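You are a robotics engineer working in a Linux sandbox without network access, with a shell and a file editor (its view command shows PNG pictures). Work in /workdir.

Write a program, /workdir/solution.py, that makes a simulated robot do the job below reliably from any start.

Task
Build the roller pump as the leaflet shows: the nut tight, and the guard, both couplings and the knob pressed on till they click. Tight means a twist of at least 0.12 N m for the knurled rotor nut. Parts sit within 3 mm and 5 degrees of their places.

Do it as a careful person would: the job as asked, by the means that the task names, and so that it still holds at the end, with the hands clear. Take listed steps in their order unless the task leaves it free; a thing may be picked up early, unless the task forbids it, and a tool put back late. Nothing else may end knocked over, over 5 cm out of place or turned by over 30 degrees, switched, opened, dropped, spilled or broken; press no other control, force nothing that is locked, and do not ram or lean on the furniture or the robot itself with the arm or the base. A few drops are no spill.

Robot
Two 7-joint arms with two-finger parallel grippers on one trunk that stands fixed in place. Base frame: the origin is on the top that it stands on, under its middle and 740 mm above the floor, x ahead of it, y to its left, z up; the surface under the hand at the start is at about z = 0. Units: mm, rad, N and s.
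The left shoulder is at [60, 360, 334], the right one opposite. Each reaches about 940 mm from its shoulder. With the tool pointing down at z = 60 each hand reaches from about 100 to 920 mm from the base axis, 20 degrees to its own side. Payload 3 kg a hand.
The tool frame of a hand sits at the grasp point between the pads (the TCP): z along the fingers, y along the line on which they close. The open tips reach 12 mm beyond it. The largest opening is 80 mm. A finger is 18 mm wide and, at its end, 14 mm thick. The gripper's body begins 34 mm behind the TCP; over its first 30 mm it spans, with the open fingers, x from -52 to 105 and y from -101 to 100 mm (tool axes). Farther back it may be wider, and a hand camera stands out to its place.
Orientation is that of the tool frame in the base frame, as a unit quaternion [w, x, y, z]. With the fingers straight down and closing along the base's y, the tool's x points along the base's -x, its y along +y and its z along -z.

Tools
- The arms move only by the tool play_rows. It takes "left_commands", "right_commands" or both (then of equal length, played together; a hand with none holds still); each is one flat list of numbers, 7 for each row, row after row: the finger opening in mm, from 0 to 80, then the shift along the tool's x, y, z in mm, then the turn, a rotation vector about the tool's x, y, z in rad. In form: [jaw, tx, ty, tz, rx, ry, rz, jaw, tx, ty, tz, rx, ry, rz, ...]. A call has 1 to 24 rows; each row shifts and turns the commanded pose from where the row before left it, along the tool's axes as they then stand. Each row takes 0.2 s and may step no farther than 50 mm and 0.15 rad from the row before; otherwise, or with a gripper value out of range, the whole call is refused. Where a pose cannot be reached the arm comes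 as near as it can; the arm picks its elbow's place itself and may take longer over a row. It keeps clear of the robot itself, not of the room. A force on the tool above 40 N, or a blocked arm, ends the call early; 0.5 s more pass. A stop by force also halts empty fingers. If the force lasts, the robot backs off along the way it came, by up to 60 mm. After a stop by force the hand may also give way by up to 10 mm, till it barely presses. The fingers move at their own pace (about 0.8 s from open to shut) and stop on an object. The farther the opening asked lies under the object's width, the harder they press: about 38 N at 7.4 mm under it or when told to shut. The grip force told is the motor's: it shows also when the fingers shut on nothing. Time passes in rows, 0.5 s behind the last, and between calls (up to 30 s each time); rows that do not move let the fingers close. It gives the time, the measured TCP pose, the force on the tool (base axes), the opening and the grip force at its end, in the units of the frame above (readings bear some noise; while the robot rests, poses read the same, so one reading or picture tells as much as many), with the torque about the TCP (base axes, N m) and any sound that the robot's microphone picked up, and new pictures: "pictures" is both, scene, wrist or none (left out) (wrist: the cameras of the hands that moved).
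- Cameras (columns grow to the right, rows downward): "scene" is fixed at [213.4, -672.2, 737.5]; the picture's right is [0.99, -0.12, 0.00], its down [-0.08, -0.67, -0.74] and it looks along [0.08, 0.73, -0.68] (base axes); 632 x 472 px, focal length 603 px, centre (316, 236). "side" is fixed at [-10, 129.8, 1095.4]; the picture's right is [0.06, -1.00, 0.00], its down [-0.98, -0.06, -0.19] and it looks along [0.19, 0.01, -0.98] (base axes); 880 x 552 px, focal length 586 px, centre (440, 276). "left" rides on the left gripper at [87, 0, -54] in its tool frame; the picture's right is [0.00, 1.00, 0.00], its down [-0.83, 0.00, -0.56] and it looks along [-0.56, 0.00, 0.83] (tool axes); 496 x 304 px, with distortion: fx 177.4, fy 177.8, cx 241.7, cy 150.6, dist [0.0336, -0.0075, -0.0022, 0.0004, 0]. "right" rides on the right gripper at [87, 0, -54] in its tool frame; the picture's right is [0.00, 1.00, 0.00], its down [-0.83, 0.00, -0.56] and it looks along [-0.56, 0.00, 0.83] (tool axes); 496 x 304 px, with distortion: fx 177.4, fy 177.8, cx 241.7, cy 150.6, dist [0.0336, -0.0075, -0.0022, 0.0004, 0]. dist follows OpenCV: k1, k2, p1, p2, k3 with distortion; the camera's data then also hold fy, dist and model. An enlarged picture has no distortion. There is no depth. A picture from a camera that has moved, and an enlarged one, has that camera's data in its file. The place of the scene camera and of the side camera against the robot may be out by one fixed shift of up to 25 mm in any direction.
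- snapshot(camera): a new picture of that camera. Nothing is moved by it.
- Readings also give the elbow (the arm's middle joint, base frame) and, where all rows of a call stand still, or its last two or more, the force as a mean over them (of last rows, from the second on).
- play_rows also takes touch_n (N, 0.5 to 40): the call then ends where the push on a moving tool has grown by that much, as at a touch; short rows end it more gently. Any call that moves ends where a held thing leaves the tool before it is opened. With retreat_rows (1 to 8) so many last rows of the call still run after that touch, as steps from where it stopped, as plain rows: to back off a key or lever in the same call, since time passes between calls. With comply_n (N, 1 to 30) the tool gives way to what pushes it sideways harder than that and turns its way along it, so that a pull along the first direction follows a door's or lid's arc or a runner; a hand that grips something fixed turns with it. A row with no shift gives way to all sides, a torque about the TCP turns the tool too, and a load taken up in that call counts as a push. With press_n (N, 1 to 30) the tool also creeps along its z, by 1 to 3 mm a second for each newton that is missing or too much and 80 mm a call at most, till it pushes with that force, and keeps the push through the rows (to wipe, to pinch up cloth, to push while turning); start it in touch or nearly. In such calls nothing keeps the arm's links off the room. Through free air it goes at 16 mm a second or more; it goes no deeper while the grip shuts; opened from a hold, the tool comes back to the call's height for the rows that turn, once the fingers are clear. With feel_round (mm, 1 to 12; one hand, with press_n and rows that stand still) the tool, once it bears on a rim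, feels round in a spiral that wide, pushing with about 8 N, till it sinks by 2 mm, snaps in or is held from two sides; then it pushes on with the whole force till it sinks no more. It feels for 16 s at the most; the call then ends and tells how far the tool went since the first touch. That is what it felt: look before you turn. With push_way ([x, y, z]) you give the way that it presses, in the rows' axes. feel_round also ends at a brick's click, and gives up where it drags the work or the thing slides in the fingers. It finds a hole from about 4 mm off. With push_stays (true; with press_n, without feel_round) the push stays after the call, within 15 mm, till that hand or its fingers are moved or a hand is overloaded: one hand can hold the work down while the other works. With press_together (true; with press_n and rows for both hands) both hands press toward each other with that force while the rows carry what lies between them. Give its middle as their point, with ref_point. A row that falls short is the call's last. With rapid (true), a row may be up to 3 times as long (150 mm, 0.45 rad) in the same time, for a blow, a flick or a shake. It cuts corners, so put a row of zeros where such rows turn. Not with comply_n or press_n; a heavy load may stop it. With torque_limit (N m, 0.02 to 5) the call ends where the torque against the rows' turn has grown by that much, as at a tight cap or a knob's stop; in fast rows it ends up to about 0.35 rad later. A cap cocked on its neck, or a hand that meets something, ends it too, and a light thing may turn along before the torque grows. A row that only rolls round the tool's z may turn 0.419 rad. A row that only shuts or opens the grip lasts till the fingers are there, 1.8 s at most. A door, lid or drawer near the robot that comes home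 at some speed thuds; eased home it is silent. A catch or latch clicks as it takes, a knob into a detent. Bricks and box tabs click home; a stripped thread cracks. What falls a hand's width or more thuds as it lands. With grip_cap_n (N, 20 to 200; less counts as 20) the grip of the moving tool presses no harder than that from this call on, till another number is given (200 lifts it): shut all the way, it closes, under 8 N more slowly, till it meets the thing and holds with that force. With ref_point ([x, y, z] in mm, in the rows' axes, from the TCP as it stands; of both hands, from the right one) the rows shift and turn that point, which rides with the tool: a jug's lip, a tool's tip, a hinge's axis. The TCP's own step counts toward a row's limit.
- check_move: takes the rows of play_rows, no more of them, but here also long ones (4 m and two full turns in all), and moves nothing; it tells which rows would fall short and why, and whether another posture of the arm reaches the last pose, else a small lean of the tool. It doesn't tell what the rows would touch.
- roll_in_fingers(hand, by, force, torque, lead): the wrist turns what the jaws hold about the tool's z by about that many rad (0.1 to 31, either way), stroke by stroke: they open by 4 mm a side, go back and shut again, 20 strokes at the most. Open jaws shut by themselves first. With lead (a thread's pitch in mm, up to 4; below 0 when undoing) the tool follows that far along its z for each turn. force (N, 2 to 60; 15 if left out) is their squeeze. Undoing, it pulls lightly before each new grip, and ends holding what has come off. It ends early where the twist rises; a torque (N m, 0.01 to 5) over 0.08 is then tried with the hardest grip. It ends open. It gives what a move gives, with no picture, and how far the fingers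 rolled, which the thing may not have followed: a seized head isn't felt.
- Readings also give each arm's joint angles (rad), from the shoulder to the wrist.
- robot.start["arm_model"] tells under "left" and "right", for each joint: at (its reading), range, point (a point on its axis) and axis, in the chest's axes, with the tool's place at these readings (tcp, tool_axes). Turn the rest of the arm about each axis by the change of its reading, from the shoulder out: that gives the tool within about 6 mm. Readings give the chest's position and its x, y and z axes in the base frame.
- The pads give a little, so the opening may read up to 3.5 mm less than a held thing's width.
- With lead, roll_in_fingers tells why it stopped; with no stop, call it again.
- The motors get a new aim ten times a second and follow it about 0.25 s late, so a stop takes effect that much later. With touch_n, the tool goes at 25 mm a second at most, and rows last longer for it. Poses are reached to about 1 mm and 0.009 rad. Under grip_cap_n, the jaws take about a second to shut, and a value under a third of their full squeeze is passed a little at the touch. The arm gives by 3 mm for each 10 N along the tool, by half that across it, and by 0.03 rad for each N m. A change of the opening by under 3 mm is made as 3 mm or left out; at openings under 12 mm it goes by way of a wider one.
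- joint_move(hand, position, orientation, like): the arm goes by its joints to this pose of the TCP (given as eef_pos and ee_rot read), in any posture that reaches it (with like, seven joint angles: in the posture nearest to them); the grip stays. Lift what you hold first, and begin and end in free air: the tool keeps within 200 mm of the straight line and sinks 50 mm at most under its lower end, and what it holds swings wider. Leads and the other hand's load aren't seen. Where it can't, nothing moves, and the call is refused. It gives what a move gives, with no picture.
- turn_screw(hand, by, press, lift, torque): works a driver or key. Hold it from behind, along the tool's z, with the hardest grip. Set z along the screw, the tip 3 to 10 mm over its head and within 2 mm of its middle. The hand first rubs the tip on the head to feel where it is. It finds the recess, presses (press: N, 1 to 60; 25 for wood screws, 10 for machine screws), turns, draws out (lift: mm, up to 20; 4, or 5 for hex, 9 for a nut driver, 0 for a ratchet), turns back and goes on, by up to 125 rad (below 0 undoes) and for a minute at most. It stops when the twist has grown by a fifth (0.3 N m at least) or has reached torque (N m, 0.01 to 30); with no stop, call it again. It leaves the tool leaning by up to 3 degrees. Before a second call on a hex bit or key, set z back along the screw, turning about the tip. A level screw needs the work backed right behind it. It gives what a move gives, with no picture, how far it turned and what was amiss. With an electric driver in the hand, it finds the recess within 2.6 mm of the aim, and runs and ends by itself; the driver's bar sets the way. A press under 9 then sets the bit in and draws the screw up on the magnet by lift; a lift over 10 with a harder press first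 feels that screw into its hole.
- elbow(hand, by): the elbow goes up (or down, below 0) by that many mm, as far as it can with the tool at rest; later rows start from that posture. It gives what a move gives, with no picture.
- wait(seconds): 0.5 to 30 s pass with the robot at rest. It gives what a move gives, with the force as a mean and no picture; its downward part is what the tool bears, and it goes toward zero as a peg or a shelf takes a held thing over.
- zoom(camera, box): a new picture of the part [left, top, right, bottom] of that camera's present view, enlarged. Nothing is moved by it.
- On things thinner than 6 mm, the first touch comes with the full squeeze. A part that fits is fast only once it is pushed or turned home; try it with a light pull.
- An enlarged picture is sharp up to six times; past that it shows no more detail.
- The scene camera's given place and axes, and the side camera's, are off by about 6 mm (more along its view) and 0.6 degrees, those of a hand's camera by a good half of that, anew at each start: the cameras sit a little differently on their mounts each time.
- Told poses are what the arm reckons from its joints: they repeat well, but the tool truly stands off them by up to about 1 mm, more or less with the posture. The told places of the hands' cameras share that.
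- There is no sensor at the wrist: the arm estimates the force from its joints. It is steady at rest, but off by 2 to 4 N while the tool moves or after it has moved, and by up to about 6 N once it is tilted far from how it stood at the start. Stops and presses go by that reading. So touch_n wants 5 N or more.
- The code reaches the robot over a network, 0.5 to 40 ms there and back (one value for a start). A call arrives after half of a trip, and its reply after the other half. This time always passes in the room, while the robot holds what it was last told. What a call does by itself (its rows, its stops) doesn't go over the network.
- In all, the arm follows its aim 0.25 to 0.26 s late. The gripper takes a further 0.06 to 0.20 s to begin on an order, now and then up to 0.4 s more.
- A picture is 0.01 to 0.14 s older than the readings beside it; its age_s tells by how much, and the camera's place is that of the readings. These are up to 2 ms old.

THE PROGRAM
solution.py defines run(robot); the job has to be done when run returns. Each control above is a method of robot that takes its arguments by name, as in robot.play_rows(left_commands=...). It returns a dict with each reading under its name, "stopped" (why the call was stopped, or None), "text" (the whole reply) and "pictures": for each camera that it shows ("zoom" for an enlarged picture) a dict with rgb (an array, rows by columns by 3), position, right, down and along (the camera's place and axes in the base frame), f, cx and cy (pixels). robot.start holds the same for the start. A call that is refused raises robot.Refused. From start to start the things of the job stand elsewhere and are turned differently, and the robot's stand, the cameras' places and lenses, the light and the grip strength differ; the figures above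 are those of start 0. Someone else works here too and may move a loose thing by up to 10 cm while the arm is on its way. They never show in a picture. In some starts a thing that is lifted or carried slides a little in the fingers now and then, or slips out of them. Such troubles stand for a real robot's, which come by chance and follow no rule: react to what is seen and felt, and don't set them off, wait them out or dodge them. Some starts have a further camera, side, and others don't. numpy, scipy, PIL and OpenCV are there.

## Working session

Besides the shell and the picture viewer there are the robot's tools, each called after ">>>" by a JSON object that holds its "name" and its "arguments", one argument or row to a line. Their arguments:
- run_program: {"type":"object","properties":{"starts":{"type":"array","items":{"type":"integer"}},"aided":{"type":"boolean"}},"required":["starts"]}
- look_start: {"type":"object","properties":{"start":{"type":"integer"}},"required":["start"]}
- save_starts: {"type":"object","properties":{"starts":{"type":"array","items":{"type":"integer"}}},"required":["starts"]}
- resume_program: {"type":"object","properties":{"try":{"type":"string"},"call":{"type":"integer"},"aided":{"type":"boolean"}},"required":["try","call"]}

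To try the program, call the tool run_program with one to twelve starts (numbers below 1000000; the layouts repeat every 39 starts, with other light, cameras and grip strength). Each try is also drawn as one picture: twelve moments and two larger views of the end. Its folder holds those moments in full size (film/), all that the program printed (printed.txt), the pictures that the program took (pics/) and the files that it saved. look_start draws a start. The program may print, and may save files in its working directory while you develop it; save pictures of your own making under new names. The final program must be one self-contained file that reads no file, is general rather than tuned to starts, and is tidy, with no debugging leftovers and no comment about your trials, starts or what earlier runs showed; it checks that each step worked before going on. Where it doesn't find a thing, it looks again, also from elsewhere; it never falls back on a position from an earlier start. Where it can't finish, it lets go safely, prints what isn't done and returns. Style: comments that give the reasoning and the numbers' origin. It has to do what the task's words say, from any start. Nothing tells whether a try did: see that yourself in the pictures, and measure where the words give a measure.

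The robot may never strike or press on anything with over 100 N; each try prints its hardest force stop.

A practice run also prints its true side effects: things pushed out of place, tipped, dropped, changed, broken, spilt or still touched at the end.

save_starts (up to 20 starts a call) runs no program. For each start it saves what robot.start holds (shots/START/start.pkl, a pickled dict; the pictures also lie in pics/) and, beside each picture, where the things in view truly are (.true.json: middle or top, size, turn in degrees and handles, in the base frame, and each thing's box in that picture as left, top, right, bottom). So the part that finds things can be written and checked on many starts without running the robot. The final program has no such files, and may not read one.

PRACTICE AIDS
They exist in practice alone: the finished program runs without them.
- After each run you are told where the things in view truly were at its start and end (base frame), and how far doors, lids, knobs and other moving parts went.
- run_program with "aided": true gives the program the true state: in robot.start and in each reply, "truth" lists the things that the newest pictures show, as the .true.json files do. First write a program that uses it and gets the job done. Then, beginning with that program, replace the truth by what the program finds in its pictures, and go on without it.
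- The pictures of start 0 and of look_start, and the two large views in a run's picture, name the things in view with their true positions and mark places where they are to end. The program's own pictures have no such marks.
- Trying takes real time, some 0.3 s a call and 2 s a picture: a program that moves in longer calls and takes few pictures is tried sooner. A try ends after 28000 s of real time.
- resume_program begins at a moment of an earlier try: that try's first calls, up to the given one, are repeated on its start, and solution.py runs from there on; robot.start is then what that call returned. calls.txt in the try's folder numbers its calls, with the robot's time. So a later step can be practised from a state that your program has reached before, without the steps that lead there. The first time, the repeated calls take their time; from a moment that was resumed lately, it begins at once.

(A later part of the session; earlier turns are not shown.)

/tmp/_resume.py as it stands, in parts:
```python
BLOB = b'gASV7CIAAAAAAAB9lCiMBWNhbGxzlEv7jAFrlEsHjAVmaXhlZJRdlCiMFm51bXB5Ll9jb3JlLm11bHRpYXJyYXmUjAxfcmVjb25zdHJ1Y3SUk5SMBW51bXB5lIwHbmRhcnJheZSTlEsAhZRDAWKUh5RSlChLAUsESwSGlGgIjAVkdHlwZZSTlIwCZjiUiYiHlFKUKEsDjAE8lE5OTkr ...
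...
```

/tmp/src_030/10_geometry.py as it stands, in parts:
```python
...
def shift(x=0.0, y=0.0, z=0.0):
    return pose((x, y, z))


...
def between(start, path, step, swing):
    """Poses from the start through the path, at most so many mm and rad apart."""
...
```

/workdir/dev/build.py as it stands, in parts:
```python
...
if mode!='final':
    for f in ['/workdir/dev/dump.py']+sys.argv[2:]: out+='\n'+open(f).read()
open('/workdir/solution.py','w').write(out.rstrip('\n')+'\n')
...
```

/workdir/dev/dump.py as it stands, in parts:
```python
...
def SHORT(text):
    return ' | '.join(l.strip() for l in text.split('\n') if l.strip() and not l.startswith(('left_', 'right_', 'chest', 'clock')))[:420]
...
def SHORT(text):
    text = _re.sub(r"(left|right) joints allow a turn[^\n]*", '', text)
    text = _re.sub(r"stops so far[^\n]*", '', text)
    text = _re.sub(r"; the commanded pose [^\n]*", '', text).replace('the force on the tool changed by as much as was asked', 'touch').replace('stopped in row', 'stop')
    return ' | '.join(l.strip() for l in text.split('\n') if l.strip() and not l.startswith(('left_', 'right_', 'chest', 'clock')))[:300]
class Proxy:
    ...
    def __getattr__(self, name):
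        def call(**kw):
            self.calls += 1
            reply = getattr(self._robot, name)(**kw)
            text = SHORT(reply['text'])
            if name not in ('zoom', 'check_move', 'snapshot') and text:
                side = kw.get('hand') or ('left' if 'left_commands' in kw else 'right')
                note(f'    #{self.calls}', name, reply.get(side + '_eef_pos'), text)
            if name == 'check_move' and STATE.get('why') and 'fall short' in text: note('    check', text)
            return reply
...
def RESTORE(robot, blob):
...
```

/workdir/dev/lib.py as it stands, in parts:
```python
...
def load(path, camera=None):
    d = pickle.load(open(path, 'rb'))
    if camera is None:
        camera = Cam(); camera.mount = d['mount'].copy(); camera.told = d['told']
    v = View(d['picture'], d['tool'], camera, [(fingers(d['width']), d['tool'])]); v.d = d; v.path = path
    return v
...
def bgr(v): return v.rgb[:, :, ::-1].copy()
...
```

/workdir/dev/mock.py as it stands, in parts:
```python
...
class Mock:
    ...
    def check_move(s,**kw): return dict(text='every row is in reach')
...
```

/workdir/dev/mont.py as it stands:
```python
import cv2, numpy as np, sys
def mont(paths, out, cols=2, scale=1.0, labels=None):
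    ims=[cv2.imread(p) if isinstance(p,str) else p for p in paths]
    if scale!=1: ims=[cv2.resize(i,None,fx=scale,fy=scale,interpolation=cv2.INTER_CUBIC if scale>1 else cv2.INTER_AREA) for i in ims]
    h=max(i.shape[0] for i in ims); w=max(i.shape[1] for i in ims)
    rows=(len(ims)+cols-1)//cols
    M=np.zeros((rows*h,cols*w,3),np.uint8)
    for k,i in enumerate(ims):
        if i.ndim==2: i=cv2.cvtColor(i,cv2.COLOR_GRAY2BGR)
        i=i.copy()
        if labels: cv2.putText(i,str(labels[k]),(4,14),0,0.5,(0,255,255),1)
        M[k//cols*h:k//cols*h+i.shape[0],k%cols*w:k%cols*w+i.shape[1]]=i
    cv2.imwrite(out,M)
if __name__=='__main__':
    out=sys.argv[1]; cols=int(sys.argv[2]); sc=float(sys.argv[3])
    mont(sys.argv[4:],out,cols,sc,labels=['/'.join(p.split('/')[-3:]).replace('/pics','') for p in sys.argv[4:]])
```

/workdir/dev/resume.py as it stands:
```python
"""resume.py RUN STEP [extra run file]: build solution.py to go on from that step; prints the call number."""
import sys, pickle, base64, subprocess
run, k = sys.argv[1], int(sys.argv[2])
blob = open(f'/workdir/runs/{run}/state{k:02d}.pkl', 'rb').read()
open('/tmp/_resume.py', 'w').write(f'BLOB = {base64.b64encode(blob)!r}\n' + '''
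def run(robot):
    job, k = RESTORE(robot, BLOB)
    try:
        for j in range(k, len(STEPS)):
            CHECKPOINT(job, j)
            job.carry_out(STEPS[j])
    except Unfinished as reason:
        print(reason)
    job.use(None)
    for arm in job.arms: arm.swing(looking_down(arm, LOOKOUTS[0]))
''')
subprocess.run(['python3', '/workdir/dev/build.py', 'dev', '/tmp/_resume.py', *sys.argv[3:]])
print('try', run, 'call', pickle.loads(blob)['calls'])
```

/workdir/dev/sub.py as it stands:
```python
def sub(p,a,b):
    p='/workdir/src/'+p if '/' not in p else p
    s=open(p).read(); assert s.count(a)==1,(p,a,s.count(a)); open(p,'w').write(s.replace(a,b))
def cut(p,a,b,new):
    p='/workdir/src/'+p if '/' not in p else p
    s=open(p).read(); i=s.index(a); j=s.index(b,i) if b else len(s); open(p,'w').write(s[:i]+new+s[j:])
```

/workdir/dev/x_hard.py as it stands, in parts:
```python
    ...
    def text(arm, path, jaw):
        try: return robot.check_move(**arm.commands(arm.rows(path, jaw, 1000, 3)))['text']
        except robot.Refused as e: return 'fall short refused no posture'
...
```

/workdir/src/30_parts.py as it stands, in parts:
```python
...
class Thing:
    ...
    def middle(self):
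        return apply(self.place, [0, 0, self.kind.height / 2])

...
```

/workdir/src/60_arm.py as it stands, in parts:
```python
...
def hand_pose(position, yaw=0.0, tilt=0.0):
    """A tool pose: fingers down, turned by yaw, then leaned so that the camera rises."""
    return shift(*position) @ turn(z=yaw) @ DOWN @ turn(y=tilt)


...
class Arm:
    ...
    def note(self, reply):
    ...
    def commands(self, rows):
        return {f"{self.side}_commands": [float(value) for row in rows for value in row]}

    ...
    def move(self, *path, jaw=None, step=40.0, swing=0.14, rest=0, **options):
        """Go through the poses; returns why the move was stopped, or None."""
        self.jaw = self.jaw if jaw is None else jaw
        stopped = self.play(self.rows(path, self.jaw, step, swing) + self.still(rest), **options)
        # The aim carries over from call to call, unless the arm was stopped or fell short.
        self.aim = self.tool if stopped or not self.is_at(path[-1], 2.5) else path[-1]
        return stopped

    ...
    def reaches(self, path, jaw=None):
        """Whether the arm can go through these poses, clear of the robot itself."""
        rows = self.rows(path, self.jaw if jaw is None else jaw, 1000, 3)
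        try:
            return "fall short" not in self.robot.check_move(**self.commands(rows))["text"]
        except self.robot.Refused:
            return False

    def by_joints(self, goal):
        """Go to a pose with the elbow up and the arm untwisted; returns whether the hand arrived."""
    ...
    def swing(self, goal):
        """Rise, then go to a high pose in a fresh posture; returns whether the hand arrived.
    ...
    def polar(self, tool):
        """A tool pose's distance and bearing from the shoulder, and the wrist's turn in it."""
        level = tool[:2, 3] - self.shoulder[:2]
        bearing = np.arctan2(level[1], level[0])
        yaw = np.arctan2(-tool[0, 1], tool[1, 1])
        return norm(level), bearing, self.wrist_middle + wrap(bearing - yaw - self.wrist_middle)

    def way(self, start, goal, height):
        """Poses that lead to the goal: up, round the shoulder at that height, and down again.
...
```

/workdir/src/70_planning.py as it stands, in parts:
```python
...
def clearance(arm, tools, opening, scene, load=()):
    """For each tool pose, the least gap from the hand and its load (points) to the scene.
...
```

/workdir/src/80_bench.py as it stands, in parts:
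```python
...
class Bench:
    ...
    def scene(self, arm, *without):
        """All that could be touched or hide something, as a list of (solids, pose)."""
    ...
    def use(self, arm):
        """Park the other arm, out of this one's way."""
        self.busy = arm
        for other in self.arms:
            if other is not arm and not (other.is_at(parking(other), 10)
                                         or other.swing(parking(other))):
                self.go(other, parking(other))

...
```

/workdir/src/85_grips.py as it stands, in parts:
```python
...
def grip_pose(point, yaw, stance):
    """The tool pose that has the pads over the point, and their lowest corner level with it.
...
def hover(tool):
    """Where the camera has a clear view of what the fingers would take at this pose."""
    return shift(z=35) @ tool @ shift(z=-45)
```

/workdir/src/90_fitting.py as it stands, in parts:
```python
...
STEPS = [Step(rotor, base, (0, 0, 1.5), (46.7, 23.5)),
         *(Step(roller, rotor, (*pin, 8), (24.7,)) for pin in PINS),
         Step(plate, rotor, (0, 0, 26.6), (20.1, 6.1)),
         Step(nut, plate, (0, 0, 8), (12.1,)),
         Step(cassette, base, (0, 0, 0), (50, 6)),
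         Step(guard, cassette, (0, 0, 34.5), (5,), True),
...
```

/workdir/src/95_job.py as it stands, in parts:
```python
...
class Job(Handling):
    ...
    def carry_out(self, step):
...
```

```bash
cd /workdir && for s in 4 5 19; do echo "=== $s"; grep -n "MISHAP" runs/035_start$s/log.txt | head -1 | cut -d: -f1 | { read n; sed -n "$((n-10)),$((n+1))p" runs/035_start$s/log.txt | cut -c1-220; }; done; echo; grep -B9 -m1 "could not be reached" runs/035_start19/log.txt | cut -c1-250; echo == 38;  grep -B9 -A3 MISHAP runs/035_start38/log.txt | cut -c1-250; for s in 20 30; do echo == $s; grep -B6 -A4 "passed its limit" runs/035_start$s/log.txt | cut -c1-250; done
```

```text
=== 4
[249s v32]   passed 24.70 [ 0.35  0.29 19.89] [ 0.9  1.1 -0.9]
[267s v32]   pressed [-0.12  0.61  0.29] [-0.8 -2.8  3. ]
[272s v33]   check [-0.56  0.03  1.45] 0.75 True
[272s v33] roller
[294s v33]   no plan [[], [10.8, 10.8, 10.8]]
[294s v33]   no plan []
[338s v33]   plan right 139 603 9.29 [145.32 271.34   9.  ] [ 420.   -140.      0.13] 20 5.00 1.00
[342s v34]   hover [0.32 0.73 0.  ] 0.68
[347s v35]   down [ 0.08 -0.35  1.02] [0.43, 0.8] [ 0.24 -0.39 -0.36]
[348s v35]   gripped 0.00 [1.073, 0.911, 0.143, 1.649, 1.038, 1.096, 0.682]
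[349s v35]   MISHAP the roller was not between the fingers
[351s v35] roller
=== 5
[261s v31]   measure 42.30 held [ 0.08 -0.08  0.02] 0.00 0.71 host [-0.15 -0.08 -0.05] -0.05 0.76
[264s v32]   measure 31.20 held [ 0.09  0.   -0.03] -0.01 0.66 host [ 0.06 -0.26 -0.06] 0.00 0.78
[269s v32]   passed 24.70 [-0.46 -0.42 19.87] [-1.   0.6  0.7]
[283s v32]   pressed [ 0.33 -0.23  0.27] [-1.   1.1  3.8]
[287s v33]   check [ 0.17 -0.12 -0.98] 0.49 True
[287s v33] roller
[292s v33]   plan left 0 45 3.14 [488.27 131.78   9.  ] [ 292.1  -145.43   55.52] 20 0.00 0.00
[295s v34]   hover [ 0.1  -0.04  0.  ] 0.81
[300s v35]   down [-0.11  0.06  0.22] [0.82, 0.0] [ 0.2  -0.39  0.2 ]
[303s v35]   gripped 0.00 [0.126, 0.524, 0.283, 2.375, -0.503, 0.293, 0.328]
[304s v35]   MISHAP the roller was not between the fingers
[306s v35] roller
=== 19
[314s v32]   pressed [ 0.42  0.27 -0.33] [-0.2 -0.9  1.5]
[318s v33]   check [ 0.27  0.05 -1.07] 0.45 True
[338s v36]   check again 0.76
[338s v36] roller
[369s v36]   no plan [[], [8.0, 8.0, 8.0]]
[369s v36]   no plan []
[414s v36]   plan right 25 936 4.89 [ 24.95 206.42   9.  ] [ 50.   140.     0.09] 20 0.45 0.45
[420s v37]   hover [1.26 0.17 0.  ] 0.86
[421s v37]     #202 play_rows [30.7, 187.7, 91.1] stop 2 (right hand): the arm was blocked (arm near the robot's body)
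[422s v37]     #203 play_rows [30.4, 190.2, 81.4] stop 4 (right hand): the arm was blocked (arm near the robot's body)
[422s v37]   MISHAP the roller or something near it was in the hand's way
[424s v37] roller

[940s v101] roller
[976s v111] loose kno242,-257:1.00 nut314,270:1.00 pla192,282:0.96 cas373,-44:0.89 rol25,207:0.88 gua480,-220:0.85 out321,-167L:0.71 inl404,92L:0.65 kno231,535L:0.58 nut387,592U:0.57 kno217,640L:0.49
[1027s v121] loose kno242,-257:1.00 nut314,270:1.00 pla192,282:0.99 cas373,-43:0.93 rol25,207:0.88 gua480,-220:0.85 out321,-167L:0.71 inl404,92L:0.65 kno231,535L:0.58 nut387,592U:0.57 kno217,640L:0.49 rol339,-51L:0.42
[1086s v131] loose kno242,-257:1.00 nut314,270:1.00 pla192,282:0.99 cas373,-43:0.93 rol25,206:0.89 gua480,-220:0.85 out321,-167L:0.71 inl404,92L:0.65 rol384,586:0.62 kno311,569:0.59 rol231,526:0.59 rol231,542:0.54 kno217,640L:0.49 rol216,603L:0.42 ro
[1169s v141] loose kno242,-257:1.00 nut314,270:1.00 pla192,282:0.99 gua480,-220:0.97 cas373,-43:0.93 rol25,206:0.89 out321,-167L:0.71 inl404,92L:0.65 rol384,586:0.62 kno311,569:0.59 rol231,526:0.59 rol231,542:0.54 kno217,640L:0.49 rol216,603L:0.42 ro
[1215s v141]   no plan [[], [8.1, 8.1, 8.1]]
[1215s v141]   no plan []
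[1252s v141]   plan right 28 936 4.92 [ 25.27 205.89   9.  ] [ 50.   140.     0.09] 20 0.45 0.45
[1256s v141]     #542 play_rows [55.8, 185.5, 127.7] stop 13 (right hand): the arm was blocked (arm near the robot's body)
[1256s v141]   MISHAP the roller could not be reached
== 38
[1055s v79]     #426 play_rows [297.4, -92.9, 102.0] heard: snap
[1055s v79]     push 102.00 100.40 [-1.25 -0.41 10.25]
[1061s v80]   check [-0.01 -0.38 -0.04] 0.45 True
[1061s v80] inlet coupling
[1067s v80]   plan right 0 10 11.38 [ 502.24 -359.35    8.3 ] [259.49 -89.44  86.6 ] 17 0.00 1.57
[1071s v81]   hover [-1.35 -0.03  0.  ] 0.68
[1075s v82]   down [-0.13 -0.12  0.22] [0.6, 0.67] [ 0.16  0.31 -0.1 ]
[1076s v82]   gripped 15.90 [0.005, 0.436, 0.0, 2.538, 0.002, 0.164, -0.833]
[1088s v82]     #447 play_rows [295.9, -111.6, 170.2] stop 4 (right hand): the arm was blocked (arm near the robot's body)
[1088s v82]   MISHAP the inlet coupling could not be carried to its place
[1089s v82]     #448 play_rows [295.5, -111.6, 175.9] stop 2 (right hand): the arm was blocked (arm near the robot's body)
[1109s v82] inlet coupling
[1133s v92] loose inl430,-383L:0.53
== 20
[14s v5]     #8 play_rows [455.0, 34.0, 420.0] stop 10 (left hand): the force on the tool passed its limit at 51 N (the readings are from after the stop) (hand on the other arm)
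[39s v10]    swing refused left [317.26 108.27 420.  ] it found no way there; nothing moved
[65s v16] calibrated left 6 first [-4.48  0.5   0.2   0.67 -2.79 -2.66] mount [ 0.51 -2.43 -2.63] [0.11 0.03 0.06] base [275.28 172.19  46.24] -89.93 [0.89, 0.91, 0.94, 0.97, 0.86, 0.84]
[107s v22] calibrated right 6 first [-5.32  0.52  0.48 -4.33  1.44  1.92] mount [-4.13  1.26  1.63] [-0.08 -0.06 -0.06] base [274.41 172.24  46.62] -90.41 [0.87, 0.96, 0.9, 0.94, 0.88, 0.94]
[121s v22] loose kno489,-179:1.00 gua215,-107:0.98 nut426,413:0.95 rol376,233:0.95 pla193,371:0.93 rol349,477:0.87 rol179,201:0.87 rol97,198:0.84 cas304,369:0.84 rot165,77:0.79 rol287,-614L:0.68 kno284,-594L:0.59 inl194,250L:0.56 out299,-245L:0.51 kn
--
[924s v82]     #452 roll_in_fingers [275.8, 172.3, 101.3] stopped: the arm was blocked | fingers rolled: 5.603 | strokes: 4
[924s v82]   rolled [ 0.59 -2.29  3.41] 22.90 [-0.18, 0.44, -0.13]
[981s v82]     #453 roll_in_fingers [275.8, 172.2, 99.4] fingers rolled: 9.093 | strokes: 7
[981s v82]   rolled [ 0.69 -1.99  1.48] 36.30 [-0.07, 0.26, 0.02]
[1002s v82]     #454 roll_in_fingers [278.1, 173.2, 99.6] stopped: the arm was blocked (arm near the robot's body) | fingers rolled: 3.316 | strokes: 2
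[1002s v82]   rolled [ 0.26 -0.23  1.76] 35.90 [0.07, 0.4, -0.01]
[1065s v82]     #455 roll_in_fingers [276.3, 172.3, 97.9] stopped: the force on the tool passed its limit at 42 N (the readings are from after the stop) | fingers rolled: 10.472 | strokes: 5
[1065s v82]   rolled [ 0.46 -1.57 -0.01] 23.30 [-0.01, 0.08, 0.06]
[1090s v82]     #456 roll_in_fingers [276.9, 172.5, 98.6] fingers rolled: 0.559 | strokes: 2 | stopped: the twist at the wrist rose to the torque asked for
[1090s v82]   rolled [ 0.54 -1.31  0.73] 37.00 [-0.04, 0.29, 0.06]
[1094s v83]   check [ 0.24 -0.1   1.03] 0.67 True
== 30
[197s v25]   measure 64.00 held [-0.32 -0.05 -0.23] 0.02 0.85 host [-0.12  0.02 -0.02] 0.00 0.91
[201s v26]   measure 52.60 held [-0.1  -0.01 -0.04] -0.06 0.86 host [-0.07  0.11  0.05] 0.00 0.91
[205s v26]   passed 46.70 [ 0.19 -0.17 41.85] [ 1.1  1.2 -0.8]
[208s v27]   measure 29.10 held [-0.08 -0.01 -0.01] -0.10 0.87 host [ 0.21  0.01 -0.04] -0.00 0.90
[213s v27]   passed 23.50 [ 0.26  0.32 18.9 ] [-0.5  0.1 -0.1]
[226s v27]   pressed [0.49 0.29 0.2 ] [0.7 0.2 1.6]
[228s v27]     #94 play_rows [274.4, -27.4, 68.4] stop 1 (right hand): the force on the tool passed its limit at 40 N (the readings are from after the stop)
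[231s v28]   check [ 0.18 -0.02  0.32] 0.83 True
[231s v28] roller
[254s v28]   no plan [[], [10.7, 10.9, 11.0]]
[254s v28]   no plan []
```

```bash
cd /workdir && grep -h "blocked" runs/03[45]_start*/log.txt | wc -l; grep -c "blocked" runs/03[45]_start*/log.txt | tr '\n' ' '; echo; grep -A5 "\] rotor$" runs/035_start30/log.txt | cut -c1-200; sed -n '200,204p' runs/035_start19/calls.txt | cut -c1-400; python3 - <<'E'
exec(open('/workdir/dev/offline.py').read())
for s in range(39):
    st=pickle.load(open(f'/workdir/shots/{s}/start.pkl','rb'))
    print(s,np.int32(st['left_eef_pos']),np.int32(st['right_eef_pos']),end=' | ')
a=[load(f'runs/035_start19/v037.pkl'),load('runs/035_start4/v035.pkl'),load('runs/035_start30/v027.pkl'),load('runs/035_start30/v028.pkl')]
for v in a: print(v.d['joints'], v.tool[:3,3], v.tool[:3,2])
cv2.imwrite('/tmp/m.png',np.vstack([np.hstack([cv2.resize(bgr(v),(496,304)) for v in a[k:k+2]]) for k in (0,2)]))
E
ls runs/035_start19/film | head -30
```

```text
7
runs/034_start37/log.txt:0 runs/034_start8/log.txt:0 runs/035_start15/log.txt:0 runs/035_start19/log.txt:3 runs/035_start2/log.txt:0 runs/035_start20/log.txt:2 runs/035_start30/log.txt:0 runs/035_start38/log.txt:2 runs/035_start4/log.txt:0 runs/035_start46/log.txt:0 runs/035_start5/log.txt:0 runs/035_start50/log.txt:0 
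[151s v22] rotor
[176s v22]   plan right 4 12 6.66 [101.53 173.32  16.35] [274.97 -28.07  47.93] 13.80 0.00 0.00
[180s v23]   hover [ 0.12 -0.79  0.  ] 0.90
[180s v23]   flipped 0.26
[186s v24]   down [ 0.05  0.08 -0.16] [0.9, 0.73] [-0.38  0.37  0.5 ]
[187s v24]   gripped 13.30 [1.379, 0.555, 0.098, 2.232, -0.14, 0.36, 0.307]
200 213.9 s play_rows
201 213.9 s zoom
202 214.8 s play_rows
203 216.1 s play_rows
204 217.8 s play_rows
0 [425 405 374] [485  -8 278] | 1 [644 155 382] [ 494 -398  341] | 2 [616  92 281] [ 539 -296  376] | 3 [621 217 308] [ 587 -305  343] | 4 [527 443 353] [542 -75 295] | 5 [657 170 301] [ 427 -302  376] | 6 [526 354 306] [532 -83 321] | 7 [587 198 331] [ 587 -265  292] | 8 [583 117 372] [ 458 -426  366] | 9 [575 164 348] [ 459 -283  372] | 10 [431 546 328] [556  -6 345] | 11 [575 313 306] [ 621 -321  359] | 12 [645 254 303] [ 634 -177  286] | 13 [552 336 311] [ 586 -143  312] | 14 [508 193 387] [ 634 -213  363] | 15 [603 228 353] [ 473 -299  278] | 16 [463 389 350] [591 -27 311] | 17 [479 350 315] [575 -73 299] | 18 [474 231 307] [ 564 -192  317] | 19 [499 302 358] [ 622 -198  357] | 20 [440 507 326] [621  42 288] | 21 [504 370 355] [482 -52 369] | 22 [486 394 355] [512 -88 335] | 23 [515 265 347] [ 590 -180  351] | 24 [544 131 282] [ 535 -310  303] | 25 [573  37 313] [ 325 -404  338] | 26 [672  44 321] [ 446 -309  287] | 27 [449 357 307] [ 545 -127  283] | 28 [479 289 284] [ 599 -139  358] | 29 [589  79 321] [ 586 -339  354] | 30 [497 162 372] [ 619 -188  292] | 31 [413 447 354] [481 -58 384] | 32 [589 347 372] [ 614 -181  357] | 33 [542 263 315] [ 676 -132  337] | 34 [643 233 386] [ 530 -190  341] | 35 [571 357 316] [ 539 -148  282] | 36 [643 254 297] [ 529 -200  286] | 37 [606 315 309] [ 504 -157  301] | 38 [614 158 343] [ 499 -328  318] | [1.328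, 0.436, 0.124, 2.402, -0.826, -0.164, 0.438] [ 30.  185.8  93.4] [-0.12  0.42 -0.9 ]
[1.073, 0.911, 0.143, 1.649, 1.038, 1.096, 0.682] [157.8 268.4  21.2] [-0.81  0.22 -0.54]
[0.953, 0.075, 0.04, 2.74, -0.014, 0.326, -0.562] [274.6 -28.5  98.2] [ 0. -0. -1.]
[1.016, -0.038, -0.017, 2.742, -0.007, 0.436, -0.565] [274.6 -27.  133.3] [ 0.  0. -1.]
00_0s.png
01_37s.png
02_99s.png
03_143s.png
04_207s.png
05_320s.png
06_489s.png
07_791s.png
08_926s.png
09_1082s.png
10_1354s.png
11_1533s.png
```

View /tmp/m.png

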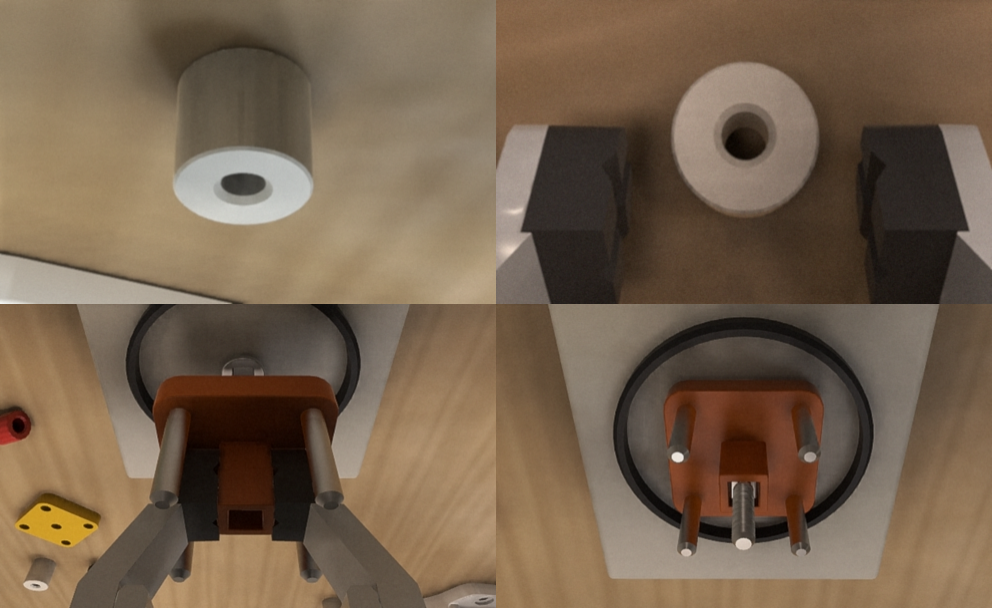

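```bash
cd /workdir && python3 - <<'E'
exec(open('dev/sub.py').read())
sub('dev/dump.py','''            if name == 'check_move' and''','''            if name not in ('zoom', 'check_move', 'snapshot'):
                side = kw.get('hand') or ('left' if 'left_commands' in kw else 'right')
                rows = np.reshape(kw.get(side + '_commands', [0] * 7), (-1, 7))
                with open('trace.txt', 'a') as f: print(self.calls, name[:4], side[0], len(rows), rows[:, 1:4].sum(0), reply[side + '_eef_pos'], 'F', reply.get(side + '_mean force', reply[side + '_force']), 'w', reply[side + '_gripper_width'], rows[-1, 0].round(1), 'q', np.round(reply[side + '_joint angles'], 2), text[:90], file=f)
            if name == 'check_move' and''')
E
cat > /tmp/x.py <<'E'
def run(robot):
    job, k = RESTORE(robot, BLOB)
    job.carry_out(STEPS[k])
E
python3 dev/resume.py 035_start30 0 /tmp/x.py
```

```text
try 035_start30 call 61
```

>>> {"name": "resume_program", "arguments": {
  "try": "035_start30",
  "call": 61
}}

```text
start 30: the program ran to its end; ended at 128 s after 36 calls; force stops 0; side effects: none; picture: runs/036_start30/film.png
truly, at the start (base frame, mm): pump rotor middle [102.0, 172.0, 16.0], turned -16.0 degrees; nylon roller middle [328.0, -155.0, 9.0], turned -26.0 degrees; nylon roller middle [242.0, -173.0, 9.0], turned 115.0 degrees; nylon roller middle [449.0, 230.0, 9.0], turned -64.0 degrees; nylon roller middle [185.0, 311.0, 9.0], turned -149.0 degrees; rotor plate middle [414.0, 154.0, 4.0], turned 136.0 degrees; hose cassette middle [423.0, -97.0, 25.0], turned -91.0 degrees; knurled rotor nut middle [398.0, 235.0, 7.0], turned -36.0 degrees; rotor guard middle [218.0, -266.0, 12.0], turned -75.0 degrees; inlet coupling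 middle [330.0, -226.0, 9.0], turned -32.0 degrees; outlet coupling middle [416.0, 47.0, 9.0], turned 20.0 degrees; speed knob middle [156.0, -102.0, 9.0], turned -60.0 degrees; pump leaflet middle [597.0, -10.0, 133.0], turned -88.0 degrees
truly, at the end (base frame, mm): pump rotor middle [275.0, -28.0, 64.0], turned 0.0 degrees; nylon roller middle [328.0, -155.0, 9.0], turned -26.0 degrees; nylon roller middle [242.0, -173.0, 9.0], turned 115.0 degrees; nylon roller middle [449.0, 230.0, 9.0], turned -64.0 degrees; nylon roller middle [185.0, 311.0, 9.0], turned -149.0 degrees; rotor plate middle [414.0, 154.0, 4.0], turned 136.0 degrees; hose cassette middle [423.0, -97.0, 25.0], turned -91.0 degrees; knurled rotor nut middle [398.0, 235.0, 7.0], turned -36.0 degrees; rotor guard middle [218.0, -266.0, 12.0], turned -75.0 degrees; inlet coupling middle [330.0, -226.0, 9.0], turned -32.0 degrees; outlet coupling middle [416.0, 47.0, 9.0], turned 20.0 degrees; speed knob middle [156.0, -102.0, 9.0], turned -60.0 degrees; pump leaflet middle [597.0, -10.0, 133.0], turned -88.0 degrees; meter cover middle [405.0, 750.0, 23.0], turned -90.0 degrees
```

```bash
cd /workdir && tail -16 runs/036_start30/trace.txt | cut -c1-150; sed -n '78,96p' runs/035_start30/calls.txt | tr '\n' ';'; ls runs/035_start30 | grep -v "^v\|^state"
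```

```text
77 play r 3 [  0.   0. -60.] [101.0, 172.0, 81.6] F [-1.4, 0.4, -2.6] w 13.3 0.0 q [ 1.42  0.4   0.07  2.27 -0.06  0.47  0.26] 
79 play r 19 [ 169.06 -200.19  -53.06] [275.0, -28.6, 135.1] F [-0.2, 2.6, -1.6] w 13.3 0.0 q [ 1.04 -0.05 -0.04  2.75 -0.    0.44 -0.57] 
81 play r 4 [-0.52  0.12 12.57] [275.2, -27.8, 122.7] F [0.9, 0.0, -0.5] w 13.3 0.0 q [ 1.04 -0.01 -0.04  2.74 -0.    0.4  -0.57] 
83 play r 2 [0.46 0.16 3.8 ] [275.0, -27.9, 118.8] F [0.7, 0.7, 0.4] w 13.3 0.0 q [ 1.04  0.01 -0.04  2.74  0.    0.39 -0.57] 
84 play r 5 [ 0.36 -0.04  7.4 ] [274.7, -29.1, 111.6] F [1.1, -0.6, -0.7] w 13.3 0.0 q [ 1.03  0.03 -0.04  2.75  0.    0.36 -0.57] 
85 play r 4 [-0.84 -0.34 12.4 ] [275.7, -28.1, 99.5] F [-0.3, 1.3, 0.9] w 13.3 0.0 q [ 1.03  0.07 -0.04  2.74  0.01  0.32 -0.58] 
87 play r 2 [0.22 1.01 3.79] [274.5, -28.0, 95.4] F [-0.3, 0.9, -0.3] w 13.3 0.0 q [ 1.03  0.09 -0.04  2.74  0.01  0.31 -0.58] 
88 play r 5 [ 0.31 -0.19  7.19] [274.8, -28.5, 88.5] F [-0.5, 2.8, 0.7] w 13.3 0.0 q [ 1.03  0.11 -0.03  2.74  0.01  0.28 -0.58] 
89 play r 10 [-0.2   0.12 18.79] [274.8, -28.3, 69.8] F [-0.5, 0.0, 3.0] w 13.3 0.0 q [ 1.09  0.18 -0.08  2.73  0.06  0.23 -0.61] 
90 play r 4 [-0.  0.  1.] [274.8, -28.3, 69.8] F [-0.64, -0.02, 4.4] w 13.3 0.0 q [ 1.08  0.18 -0.08  2.73  0.05  0.23 -0.61] 
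91 play r 4 [-0.  0.  1.] [274.8, -28.2, 69.7] F [-1.16, -0.83, 7.26] w 13.3 0.0 q [ 1.08  0.18 -0.08  2.73  0.05  0.23 -0.61] 
92 play r 4 [-0.  0.  1.] [274.8, -28.3, 69.7] F [-1.13, 0.84, 9.14] w 13.3 0.0 q [ 1.08  0.18 -0.08  2.73  0.06  0.23 -0.61] 
93 play r 2 [ 0.52 -0.62 -3.42] [275.2, -28.3, 69.8] F [-1.2, 3.9, 1.0] w 13.3 0.0 q [ 1.08  0.18 -0.07  2.73  0.06  0.23 -0.61] 
94 play r 1 [0. 0. 0.] [275.4, -29.7, 69.5] F [0.25, 1.16, 0.65] w 18.3 17.8 q [ 1.08  0.18 -0.07  2.73  0.06  0.23 -0.62] 
95 play r 3 [ -0.1  -0.1 -35. ] [275.1, -30.1, 105.0] F [0.4, -0.2, -1.6] w 18.3 17.8 q [ 1.08  0.05 -0.09  2.75  0.01  0.34 -0.58] 
96 play r 4 [  0.  -0. -30.] [275.0, -30.2, 134.5] F [-0.58, 0.73, -0.79] w 45.3 45.0 q [ 1.08 -0.05 -0.09  2.75 -0.01  0.43 -0.57] 
78 105.0 s zoom;79 106.4 s play_rows;80 106.4 s zoom;81 107.7 s play_rows;82 109.4 s play_rows;83 110.7 s play_rows;84 110.7 s zoom;85 112.0 s play_rows;86 113.7 s play_rows;87 116.2 s play_rows;88 117.5 s play_rows;89 118.8 s play_rows;90 120.1 s play_rows;91 121.5 s play_rows;92 122.4 s play_rows;93 123.2 s play_rows;94 124.3 s play_rows;95 125.6 s play_rows;96 125.7 s zoom;calls.txt
film
film.png
log.txt
pics
printed.txt
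solution.py
```

```bash
cd /workdir && cat > /tmp/x.py <<'E'
def run(robot):
    job, k = RESTORE(robot, BLOB)
    arm = job.arms[1]; arm.aim = arm.tool; arm.jaw = 32
    take = shift(z=-35) @ arm.aim @ shift(z=45)
    note(arm.tool, take)
    path = between(arm.aim, [shift(z=35) @ take, take], 8, 1)[1:]
    for p in path:
        note('reach', arm.reaches([p], 32))
        arm.move(p, step=2, rest=3)
        note(p[:3, 3], arm.tool[:3, 3], arm.force, arm.reply['stopped'], arm.joints)
        if arm.reply['stopped']: break
    for cam in ('scene', 'side', 'right'):
        try: cv2.imwrite(f'x_{cam}.png', robot.snapshot(camera=cam)['pictures'][cam]['rgb'][:, :, ::-1])
        except Exception as e: print(cam, e)
E
python3 dev/resume.py 035_start19 3 /tmp/x.py
```

```text
try 035_start19 call 233
```

>>> {"name": "resume_program", "arguments": {
  "try": "035_start19",
  "call": 200
}}

```text
start 19: the program ran to its end; ended at 218 s after 8 calls; force stops 0; side effects: none; picture: runs/037_start19/film.png
truly, at the start (base frame, mm): pump rotor middle [128.0, -143.0, 16.0], turned -116.0 degrees; nylon roller middle [26.0, 207.0, 9.0], turned -101.0 degrees; nylon roller middle [338.0, 68.0, 9.0], turned -117.0 degrees; nylon roller middle [336.0, 159.0, 9.0], turned 50.0 degrees; nylon roller middle [245.0, 158.0, 9.0], turned 35.0 degrees; rotor plate middle [192.0, 282.0, 4.0], turned 8.0 degrees; hose cassette middle [362.0, -36.0, 25.0], turned 147.0 degrees; knurled rotor nut middle [314.0, 270.0, 7.0], turned -4.0 degrees; rotor guard middle [481.0, -221.0, 12.0], turned -64.0 degrees; inlet coupling middle [406.0, 91.0, 9.0], turned 75.0 degrees; outlet coupling middle [321.0, -166.0, 9.0], turned -118.0 degrees; speed knob middle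 [243.0, -257.0, 9.0], turned 133.0 degrees; pump leaflet middle [557.0, 131.0, 133.0], turned -92.0 degrees; thumb nut middle [310.0, 505.0, 9.0], turned 90.0 degrees
truly, at the end (base frame, mm): pump rotor middle [225.0, 22.0, 64.0], turned -90.0 degrees; nylon roller middle [26.0, 207.0, 9.0], turned -101.0 degrees; nylon roller middle [338.0, 68.0, 9.0], turned -117.0 degrees; nylon roller middle [336.0, 159.0, 9.0], turned 50.0 degrees; nylon roller middle [209.0, 38.0, 65.0], turned 49.0 degrees; rotor plate middle [192.0, 282.0, 4.0], turned 8.0 degrees; hose cassette middle [362.0, -36.0, 25.0], turned 147.0 degrees; knurled rotor nut middle [314.0, 270.0, 7.0], turned -4.0 degrees; rotor guard middle [481.0, -221.0, 12.0], turned -64.0 degrees; inlet coupling middle [406.0, 91.0, 9.0], turned 75.0 degrees; outlet coupling middle [321.0, -166.0, 9.0], turned -118.0 degrees; speed knob middle [243.0, -257.0, 9.0], turned 133.0 degrees; display module middle [225.0, 535.0, 7.0], turned -90.0 degrees; meter chassis middle [225.0, 800.0, 32.0], turned -90.0 degrees; meter cover middle [355.0, 800.0, 23.0], turned -90.0 degrees; thumb nut middle [310.0, 505.0, 9.0], turned 90.0 degrees
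```

```bash
cd /workdir && d=$(ls -d runs/*_start19 | tail -1); cut -c1-260 $d/log.txt; python3 dev/mont.py /tmp/m.png 2 0.9 $d/x_*.png
```

```text
[216s v0] [[  0.23  -0.97  -0.11  30.6 ]
 [ -0.87  -0.26   0.42 185.9 ]
 [ -0.44  -0.    -0.9   93.6 ]
 [  0.     0.     0.     1.  ]] [[  0.23  -0.97  -0.11  25.53]
 [ -0.87  -0.26   0.42 204.81]
 [ -0.44  -0.    -0.9   18.08]
 [  0.     0.     0.     1.  ]]
[216s v0] reach True
[218s v0] [ 29.76 189.05  86.85] [ 30.1 189.3  86.5] [ 1.1  -2.08  1.26] None [1.361, 0.459, 0.091, 2.386, -0.817, -0.176, 0.436]
[218s v0] reach True
[220s v0]     #238 play_rows [29.5, 191.1, 81.4] stop 4 (right hand): the arm was blocked (arm near the robot's body)
[220s v0] [ 28.91 192.2   80.09] [ 29.5 191.1  81.4] [ 1.6 -1.5  0.5] stopped in row 4 (right hand): the arm was blocked (arm near the robot's body); the commanded pose is now the measured one [1.386, 0.476, 0.068, 2.375, -0.81, -0.187, 0.436]
```

View /tmp/m.png

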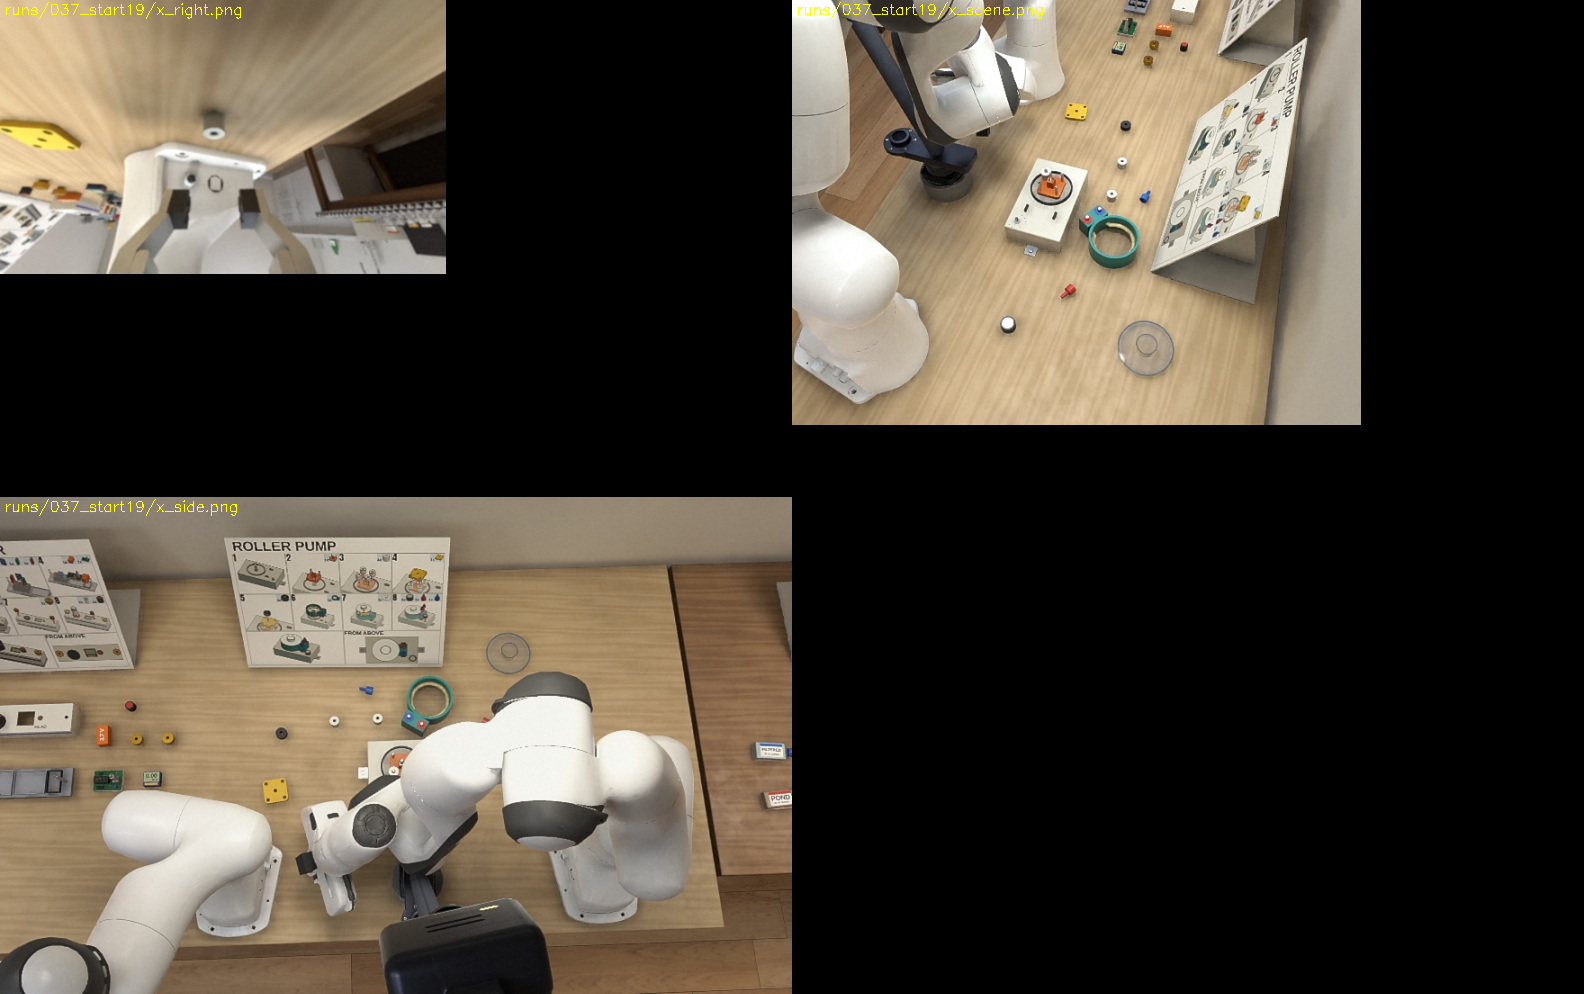

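```bash
cd /workdir && cat > /tmp/x.py <<'E'
def run(robot):
    job, k = RESTORE(robot, BLOB)
    arm = job.arms[1]; arm.aim = arm.tool; arm.jaw = 32
    take = shift(z=-35) @ arm.aim @ shift(z=45)
    def text(path):
        try: return SHORT(robot.check_move(**arm.commands(arm.rows(path, 32, 1000, 3)))['text'])
        except robot.Refused as e: return str(e)
    for d in (5, 15, 30):
        for v in ((-1, 0, 0), (0, -1, 0), (0, 1, 0), (0, 0, -1)):
            note(d, v, text([shift(z=35) @ take, take, shift(*np.multiply(v, d)) @ take]))
    path = between(arm.aim, [shift(z=35) @ take, take], 5, 1)[1:]
    note('fine', text(path))
    for by in (-40, -40):
        arm.note(robot.elbow(hand='right', by=by)); arm.aim = arm.tool
        note('elbow', by, arm.reply['right_elbow'], arm.joints, SHORT(arm.reply['text']))
        arm.move(shift(z=35) @ take, take, step=5)
        note(arm.tool[:3, 3], arm.reply['right_elbow'], arm.joints, arm.reply['stopped'])
E
python3 dev/resume.py 035_start19 3 /tmp/x.py
```

```text
try 035_start19 call 233
```

>>> {"name": "resume_program", "arguments": {
  "try": "035_start19",
  "call": 200
}}

```text
start 19: the program ran to its end; ended at 225 s after 18 calls; force stops 0; side effects: none; picture: runs/038_start19/film.png
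truly, at the start (base frame, mm): pump rotor middle [128.0, -143.0, 16.0], turned -116.0 degrees; nylon roller middle [26.0, 207.0, 9.0], turned -101.0 degrees; nylon roller middle [338.0, 68.0, 9.0], turned -117.0 degrees; nylon roller middle [336.0, 159.0, 9.0], turned 50.0 degrees; nylon roller middle [245.0, 158.0, 9.0], turned 35.0 degrees; rotor plate middle [192.0, 282.0, 4.0], turned 8.0 degrees; hose cassette middle [362.0, -36.0, 25.0], turned 147.0 degrees; knurled rotor nut middle [314.0, 270.0, 7.0], turned -4.0 degrees; rotor guard middle [481.0, -221.0, 12.0], turned -64.0 degrees; inlet coupling middle [406.0, 91.0, 9.0], turned 75.0 degrees; outlet coupling middle [321.0, -166.0, 9.0], turned -118.0 degrees; speed knob middle [243.0, -257.0, 9.0], turned 133.0 degrees; pump leaflet middle [557.0, 131.0, 133.0], turned -92.0 degrees; thumb nut middle [310.0, 505.0, 9.0], turned 90.0 degrees
truly, at the end (base frame, mm): pump rotor middle [225.0, 22.0, 64.0], turned -90.0 degrees; nylon roller middle [26.0, 207.0, 9.0], turned -101.0 degrees; nylon roller middle [338.0, 68.0, 9.0], turned -117.0 degrees; nylon roller middle [336.0, 159.0, 9.0], turned 50.0 degrees; nylon roller middle [209.0, 38.0, 65.0], turned 49.0 degrees; rotor plate middle [192.0, 282.0, 4.0], turned 8.0 degrees; hose cassette middle [362.0, -36.0, 25.0], turned 147.0 degrees; knurled rotor nut middle [314.0, 270.0, 7.0], turned -4.0 degrees; rotor guard middle [481.0, -221.0, 12.0], turned -64.0 degrees; inlet coupling middle [406.0, 91.0, 9.0], turned 75.0 degrees; outlet coupling middle [321.0, -166.0, 9.0], turned -118.0 degrees; speed knob middle [243.0, -257.0, 9.0], turned 133.0 degrees; display module middle [225.0, 535.0, 7.0], turned -90.0 degrees; thumb nut middle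 [310.0, 505.0, 9.0], turned 90.0 degrees; meter chassis middle [225.0, 800.0, 32.0], turned -90.0 degrees; meter cover middle [355.0, 800.0, 23.0], turned -90.0 degrees
```

```bash
cd /workdir && d=$(ls -d runs/*_start19 | tail -1); cut -c1-300 $d/log.txt
```

```text
[4s v0] 5 (-1, 0, 0) every row is in reach
[4s v0] 5 (0, -1, 0) every row is in reach
[5s v0] 5 (0, 1, 0) every row is in reach
[5s v0] 5 (0, 0, -1) every row is in reach
[5s v0] 15 (-1, 0, 0) every row is in reach
[5s v0] 15 (0, -1, 0) every row is in reach
[5s v0] 15 (0, 1, 0) every row is in reach
[6s v0] 15 (0, 0, -1) every row is in reach
[6s v0] 30 (-1, 0, 0) every row is in reach
[6s v0] 30 (0, -1, 0) every row is in reach
[6s v0] 30 (0, 1, 0) right hand would fall short: row 3 (row 3: the arm would meet the robot's body; short by 4.0 mm and 0.0 rad; no clear posture reaches the last pose from here; it does with the tool turned by [0.052, -0.227, -0.122] rad about the base axes)
[6s v0] 30 (0, 0, -1) every row is in reach
[6s v0] fine every row is in reach
[7s v0] elbow -40 [219.1, -174.0, 550.2] [0.616, 0.654, 0.813, 2.272, -1.635, 0.209, 0.984] 
[10s v0] [ 24.7 204.7  18.4] [238.0, -131.1, 484.0] [0.723, 0.894, 0.724, 2.1, -1.895, 0.271, 1.15] None
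[11s v0] elbow -40 [290.9, -155.1, 440.0] [0.508, 1.08, 0.942, 2.135, -1.943, 0.487, 1.016] 
[14s v0] [ 25.7 204.7  17.9] [290.9, -155.1, 440.0] [0.508, 1.079, 0.935, 2.133, -1.934, 0.473, 1.012] None
```

```bash
cd /workdir
cat > /tmp/x.py <<'E'
def run(robot):
    job, k = RESTORE(robot, BLOB)
    arm = job.arms[0]; job.use(arm); arm.jaw = 36
    thing = max((t for t in job.loose if t.kind is nut), key=lambda t: t.score); note(thing.middle)
    def text(path):
        try: return SHORT(robot.check_move(**arm.commands(arm.rows(path, 36, 1000, 3)))['text'])
        except robot.Refused as e: return str(e)
    def at(b, r, z, tilt=0): return hand_pose((*(arm.shoulder[:2] + r * np.array([np.cos(b), np.sin(b)])), z), b, tilt)
    arm.swing(at(0, 360, 420))
    for b, r, z in ((-0.9, 260, 480), (-2.1, 260, 480)):
        note(b, arm.by_joints(at(b, r, z)), arm.joints)
    b0 = arm.polar(thing.place)[1]
    for d in np.radians([-15, -10, -5, 0, 5, 10]):
        for st in ((0.85, 5), (1.0, 5), (1.0, 0), (1.08, 2)):
            take = grip_pose((*thing.middle[:2], 3), b0 + d, st)
            path = [*arm.way(arm.aim, shift(z=100) @ take @ shift(z=-120), 0), hover(take), shift(z=35) @ take, take]
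            note(round(np.degrees(d)), st, len(path), round(float(clearance(arm, [take], 36, job.scene(arm))[0]), 1), text(path)[:260].replace('left hand would fall short', '').replace("the arm would meet the robot's", ''))
    cv2.imwrite(f'x_scene.png', robot.snapshot(camera='scene')['pictures']['scene']['rgb'][:, :, ::-1])
E
python3 dev/resume.py 034_start8 6 /tmp/x.py
```

```text
try 034_start8 call 253
```

>>> {"name": "resume_program", "arguments": {
  "try": "034_start8",
  "call": 253
}}

```text
start 8: the program ran to its end; ended at 341 s after 31 calls; force stops 0; side effects: none; picture: runs/039_start8/film.png
truly, at the start (base frame, mm): pump rotor middle [161.0, 52.0, 16.0], turned 14.0 degrees; nylon roller middle [254.0, 33.0, 9.0], turned -67.0 degrees; nylon roller middle [278.0, -81.0, 9.0], turned -131.0 degrees; nylon roller middle [252.0, 309.0, 9.0], turned 25.0 degrees; nylon roller middle [291.0, 181.0, 9.0], turned 92.0 degrees; rotor plate middle [361.0, 225.0, 4.0], turned 32.0 degrees; hose cassette middle [292.0, -202.0, 25.0], turned 171.0 degrees; knurled rotor nut middle [11.0, 256.0, 7.0], turned -16.0 degrees; rotor guard middle [202.0, -531.0, 12.0], turned -112.0 degrees; inlet coupling middle [321.0, -387.0, 9.0], turned 27.0 degrees; outlet coupling middle [306.0, 70.0, 9.0], turned -30.0 degrees; speed knob middle [40.0, -229.0, 9.0], turned 152.0 degrees; pump leaflet middle [521.0, -116.0, 133.0], turned -90.0 degrees
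truly, at the end (base frame, mm): pump rotor middle [175.0, -78.0, 64.0], turned 0.0 degrees; nylon roller middle [192.0, -94.0, 65.0], turned 58.0 degrees; nylon roller middle [158.0, -61.0, 65.0], turned -28.0 degrees; rotor plate middle [175.0, -78.0, 78.0], turned 0.0 degrees; hose cassette middle [292.0, -202.0, 25.0], turned 171.0 degrees; knurled rotor nut middle [11.0, 256.0, 7.0], turned -16.0 degrees; rotor guard middle [202.0, -531.0, 12.0], turned -112.0 degrees; inlet coupling middle [321.0, -387.0, 9.0], turned 27.0 degrees; outlet coupling middle [306.0, 70.0, 9.0], turned -30.0 degrees; filtered sample flask middle [190.0, -855.0, 9.0], turned -95.0 degrees; pond sample flask middle [90.0, -855.0, 9.0], turned -86.0 degrees
```

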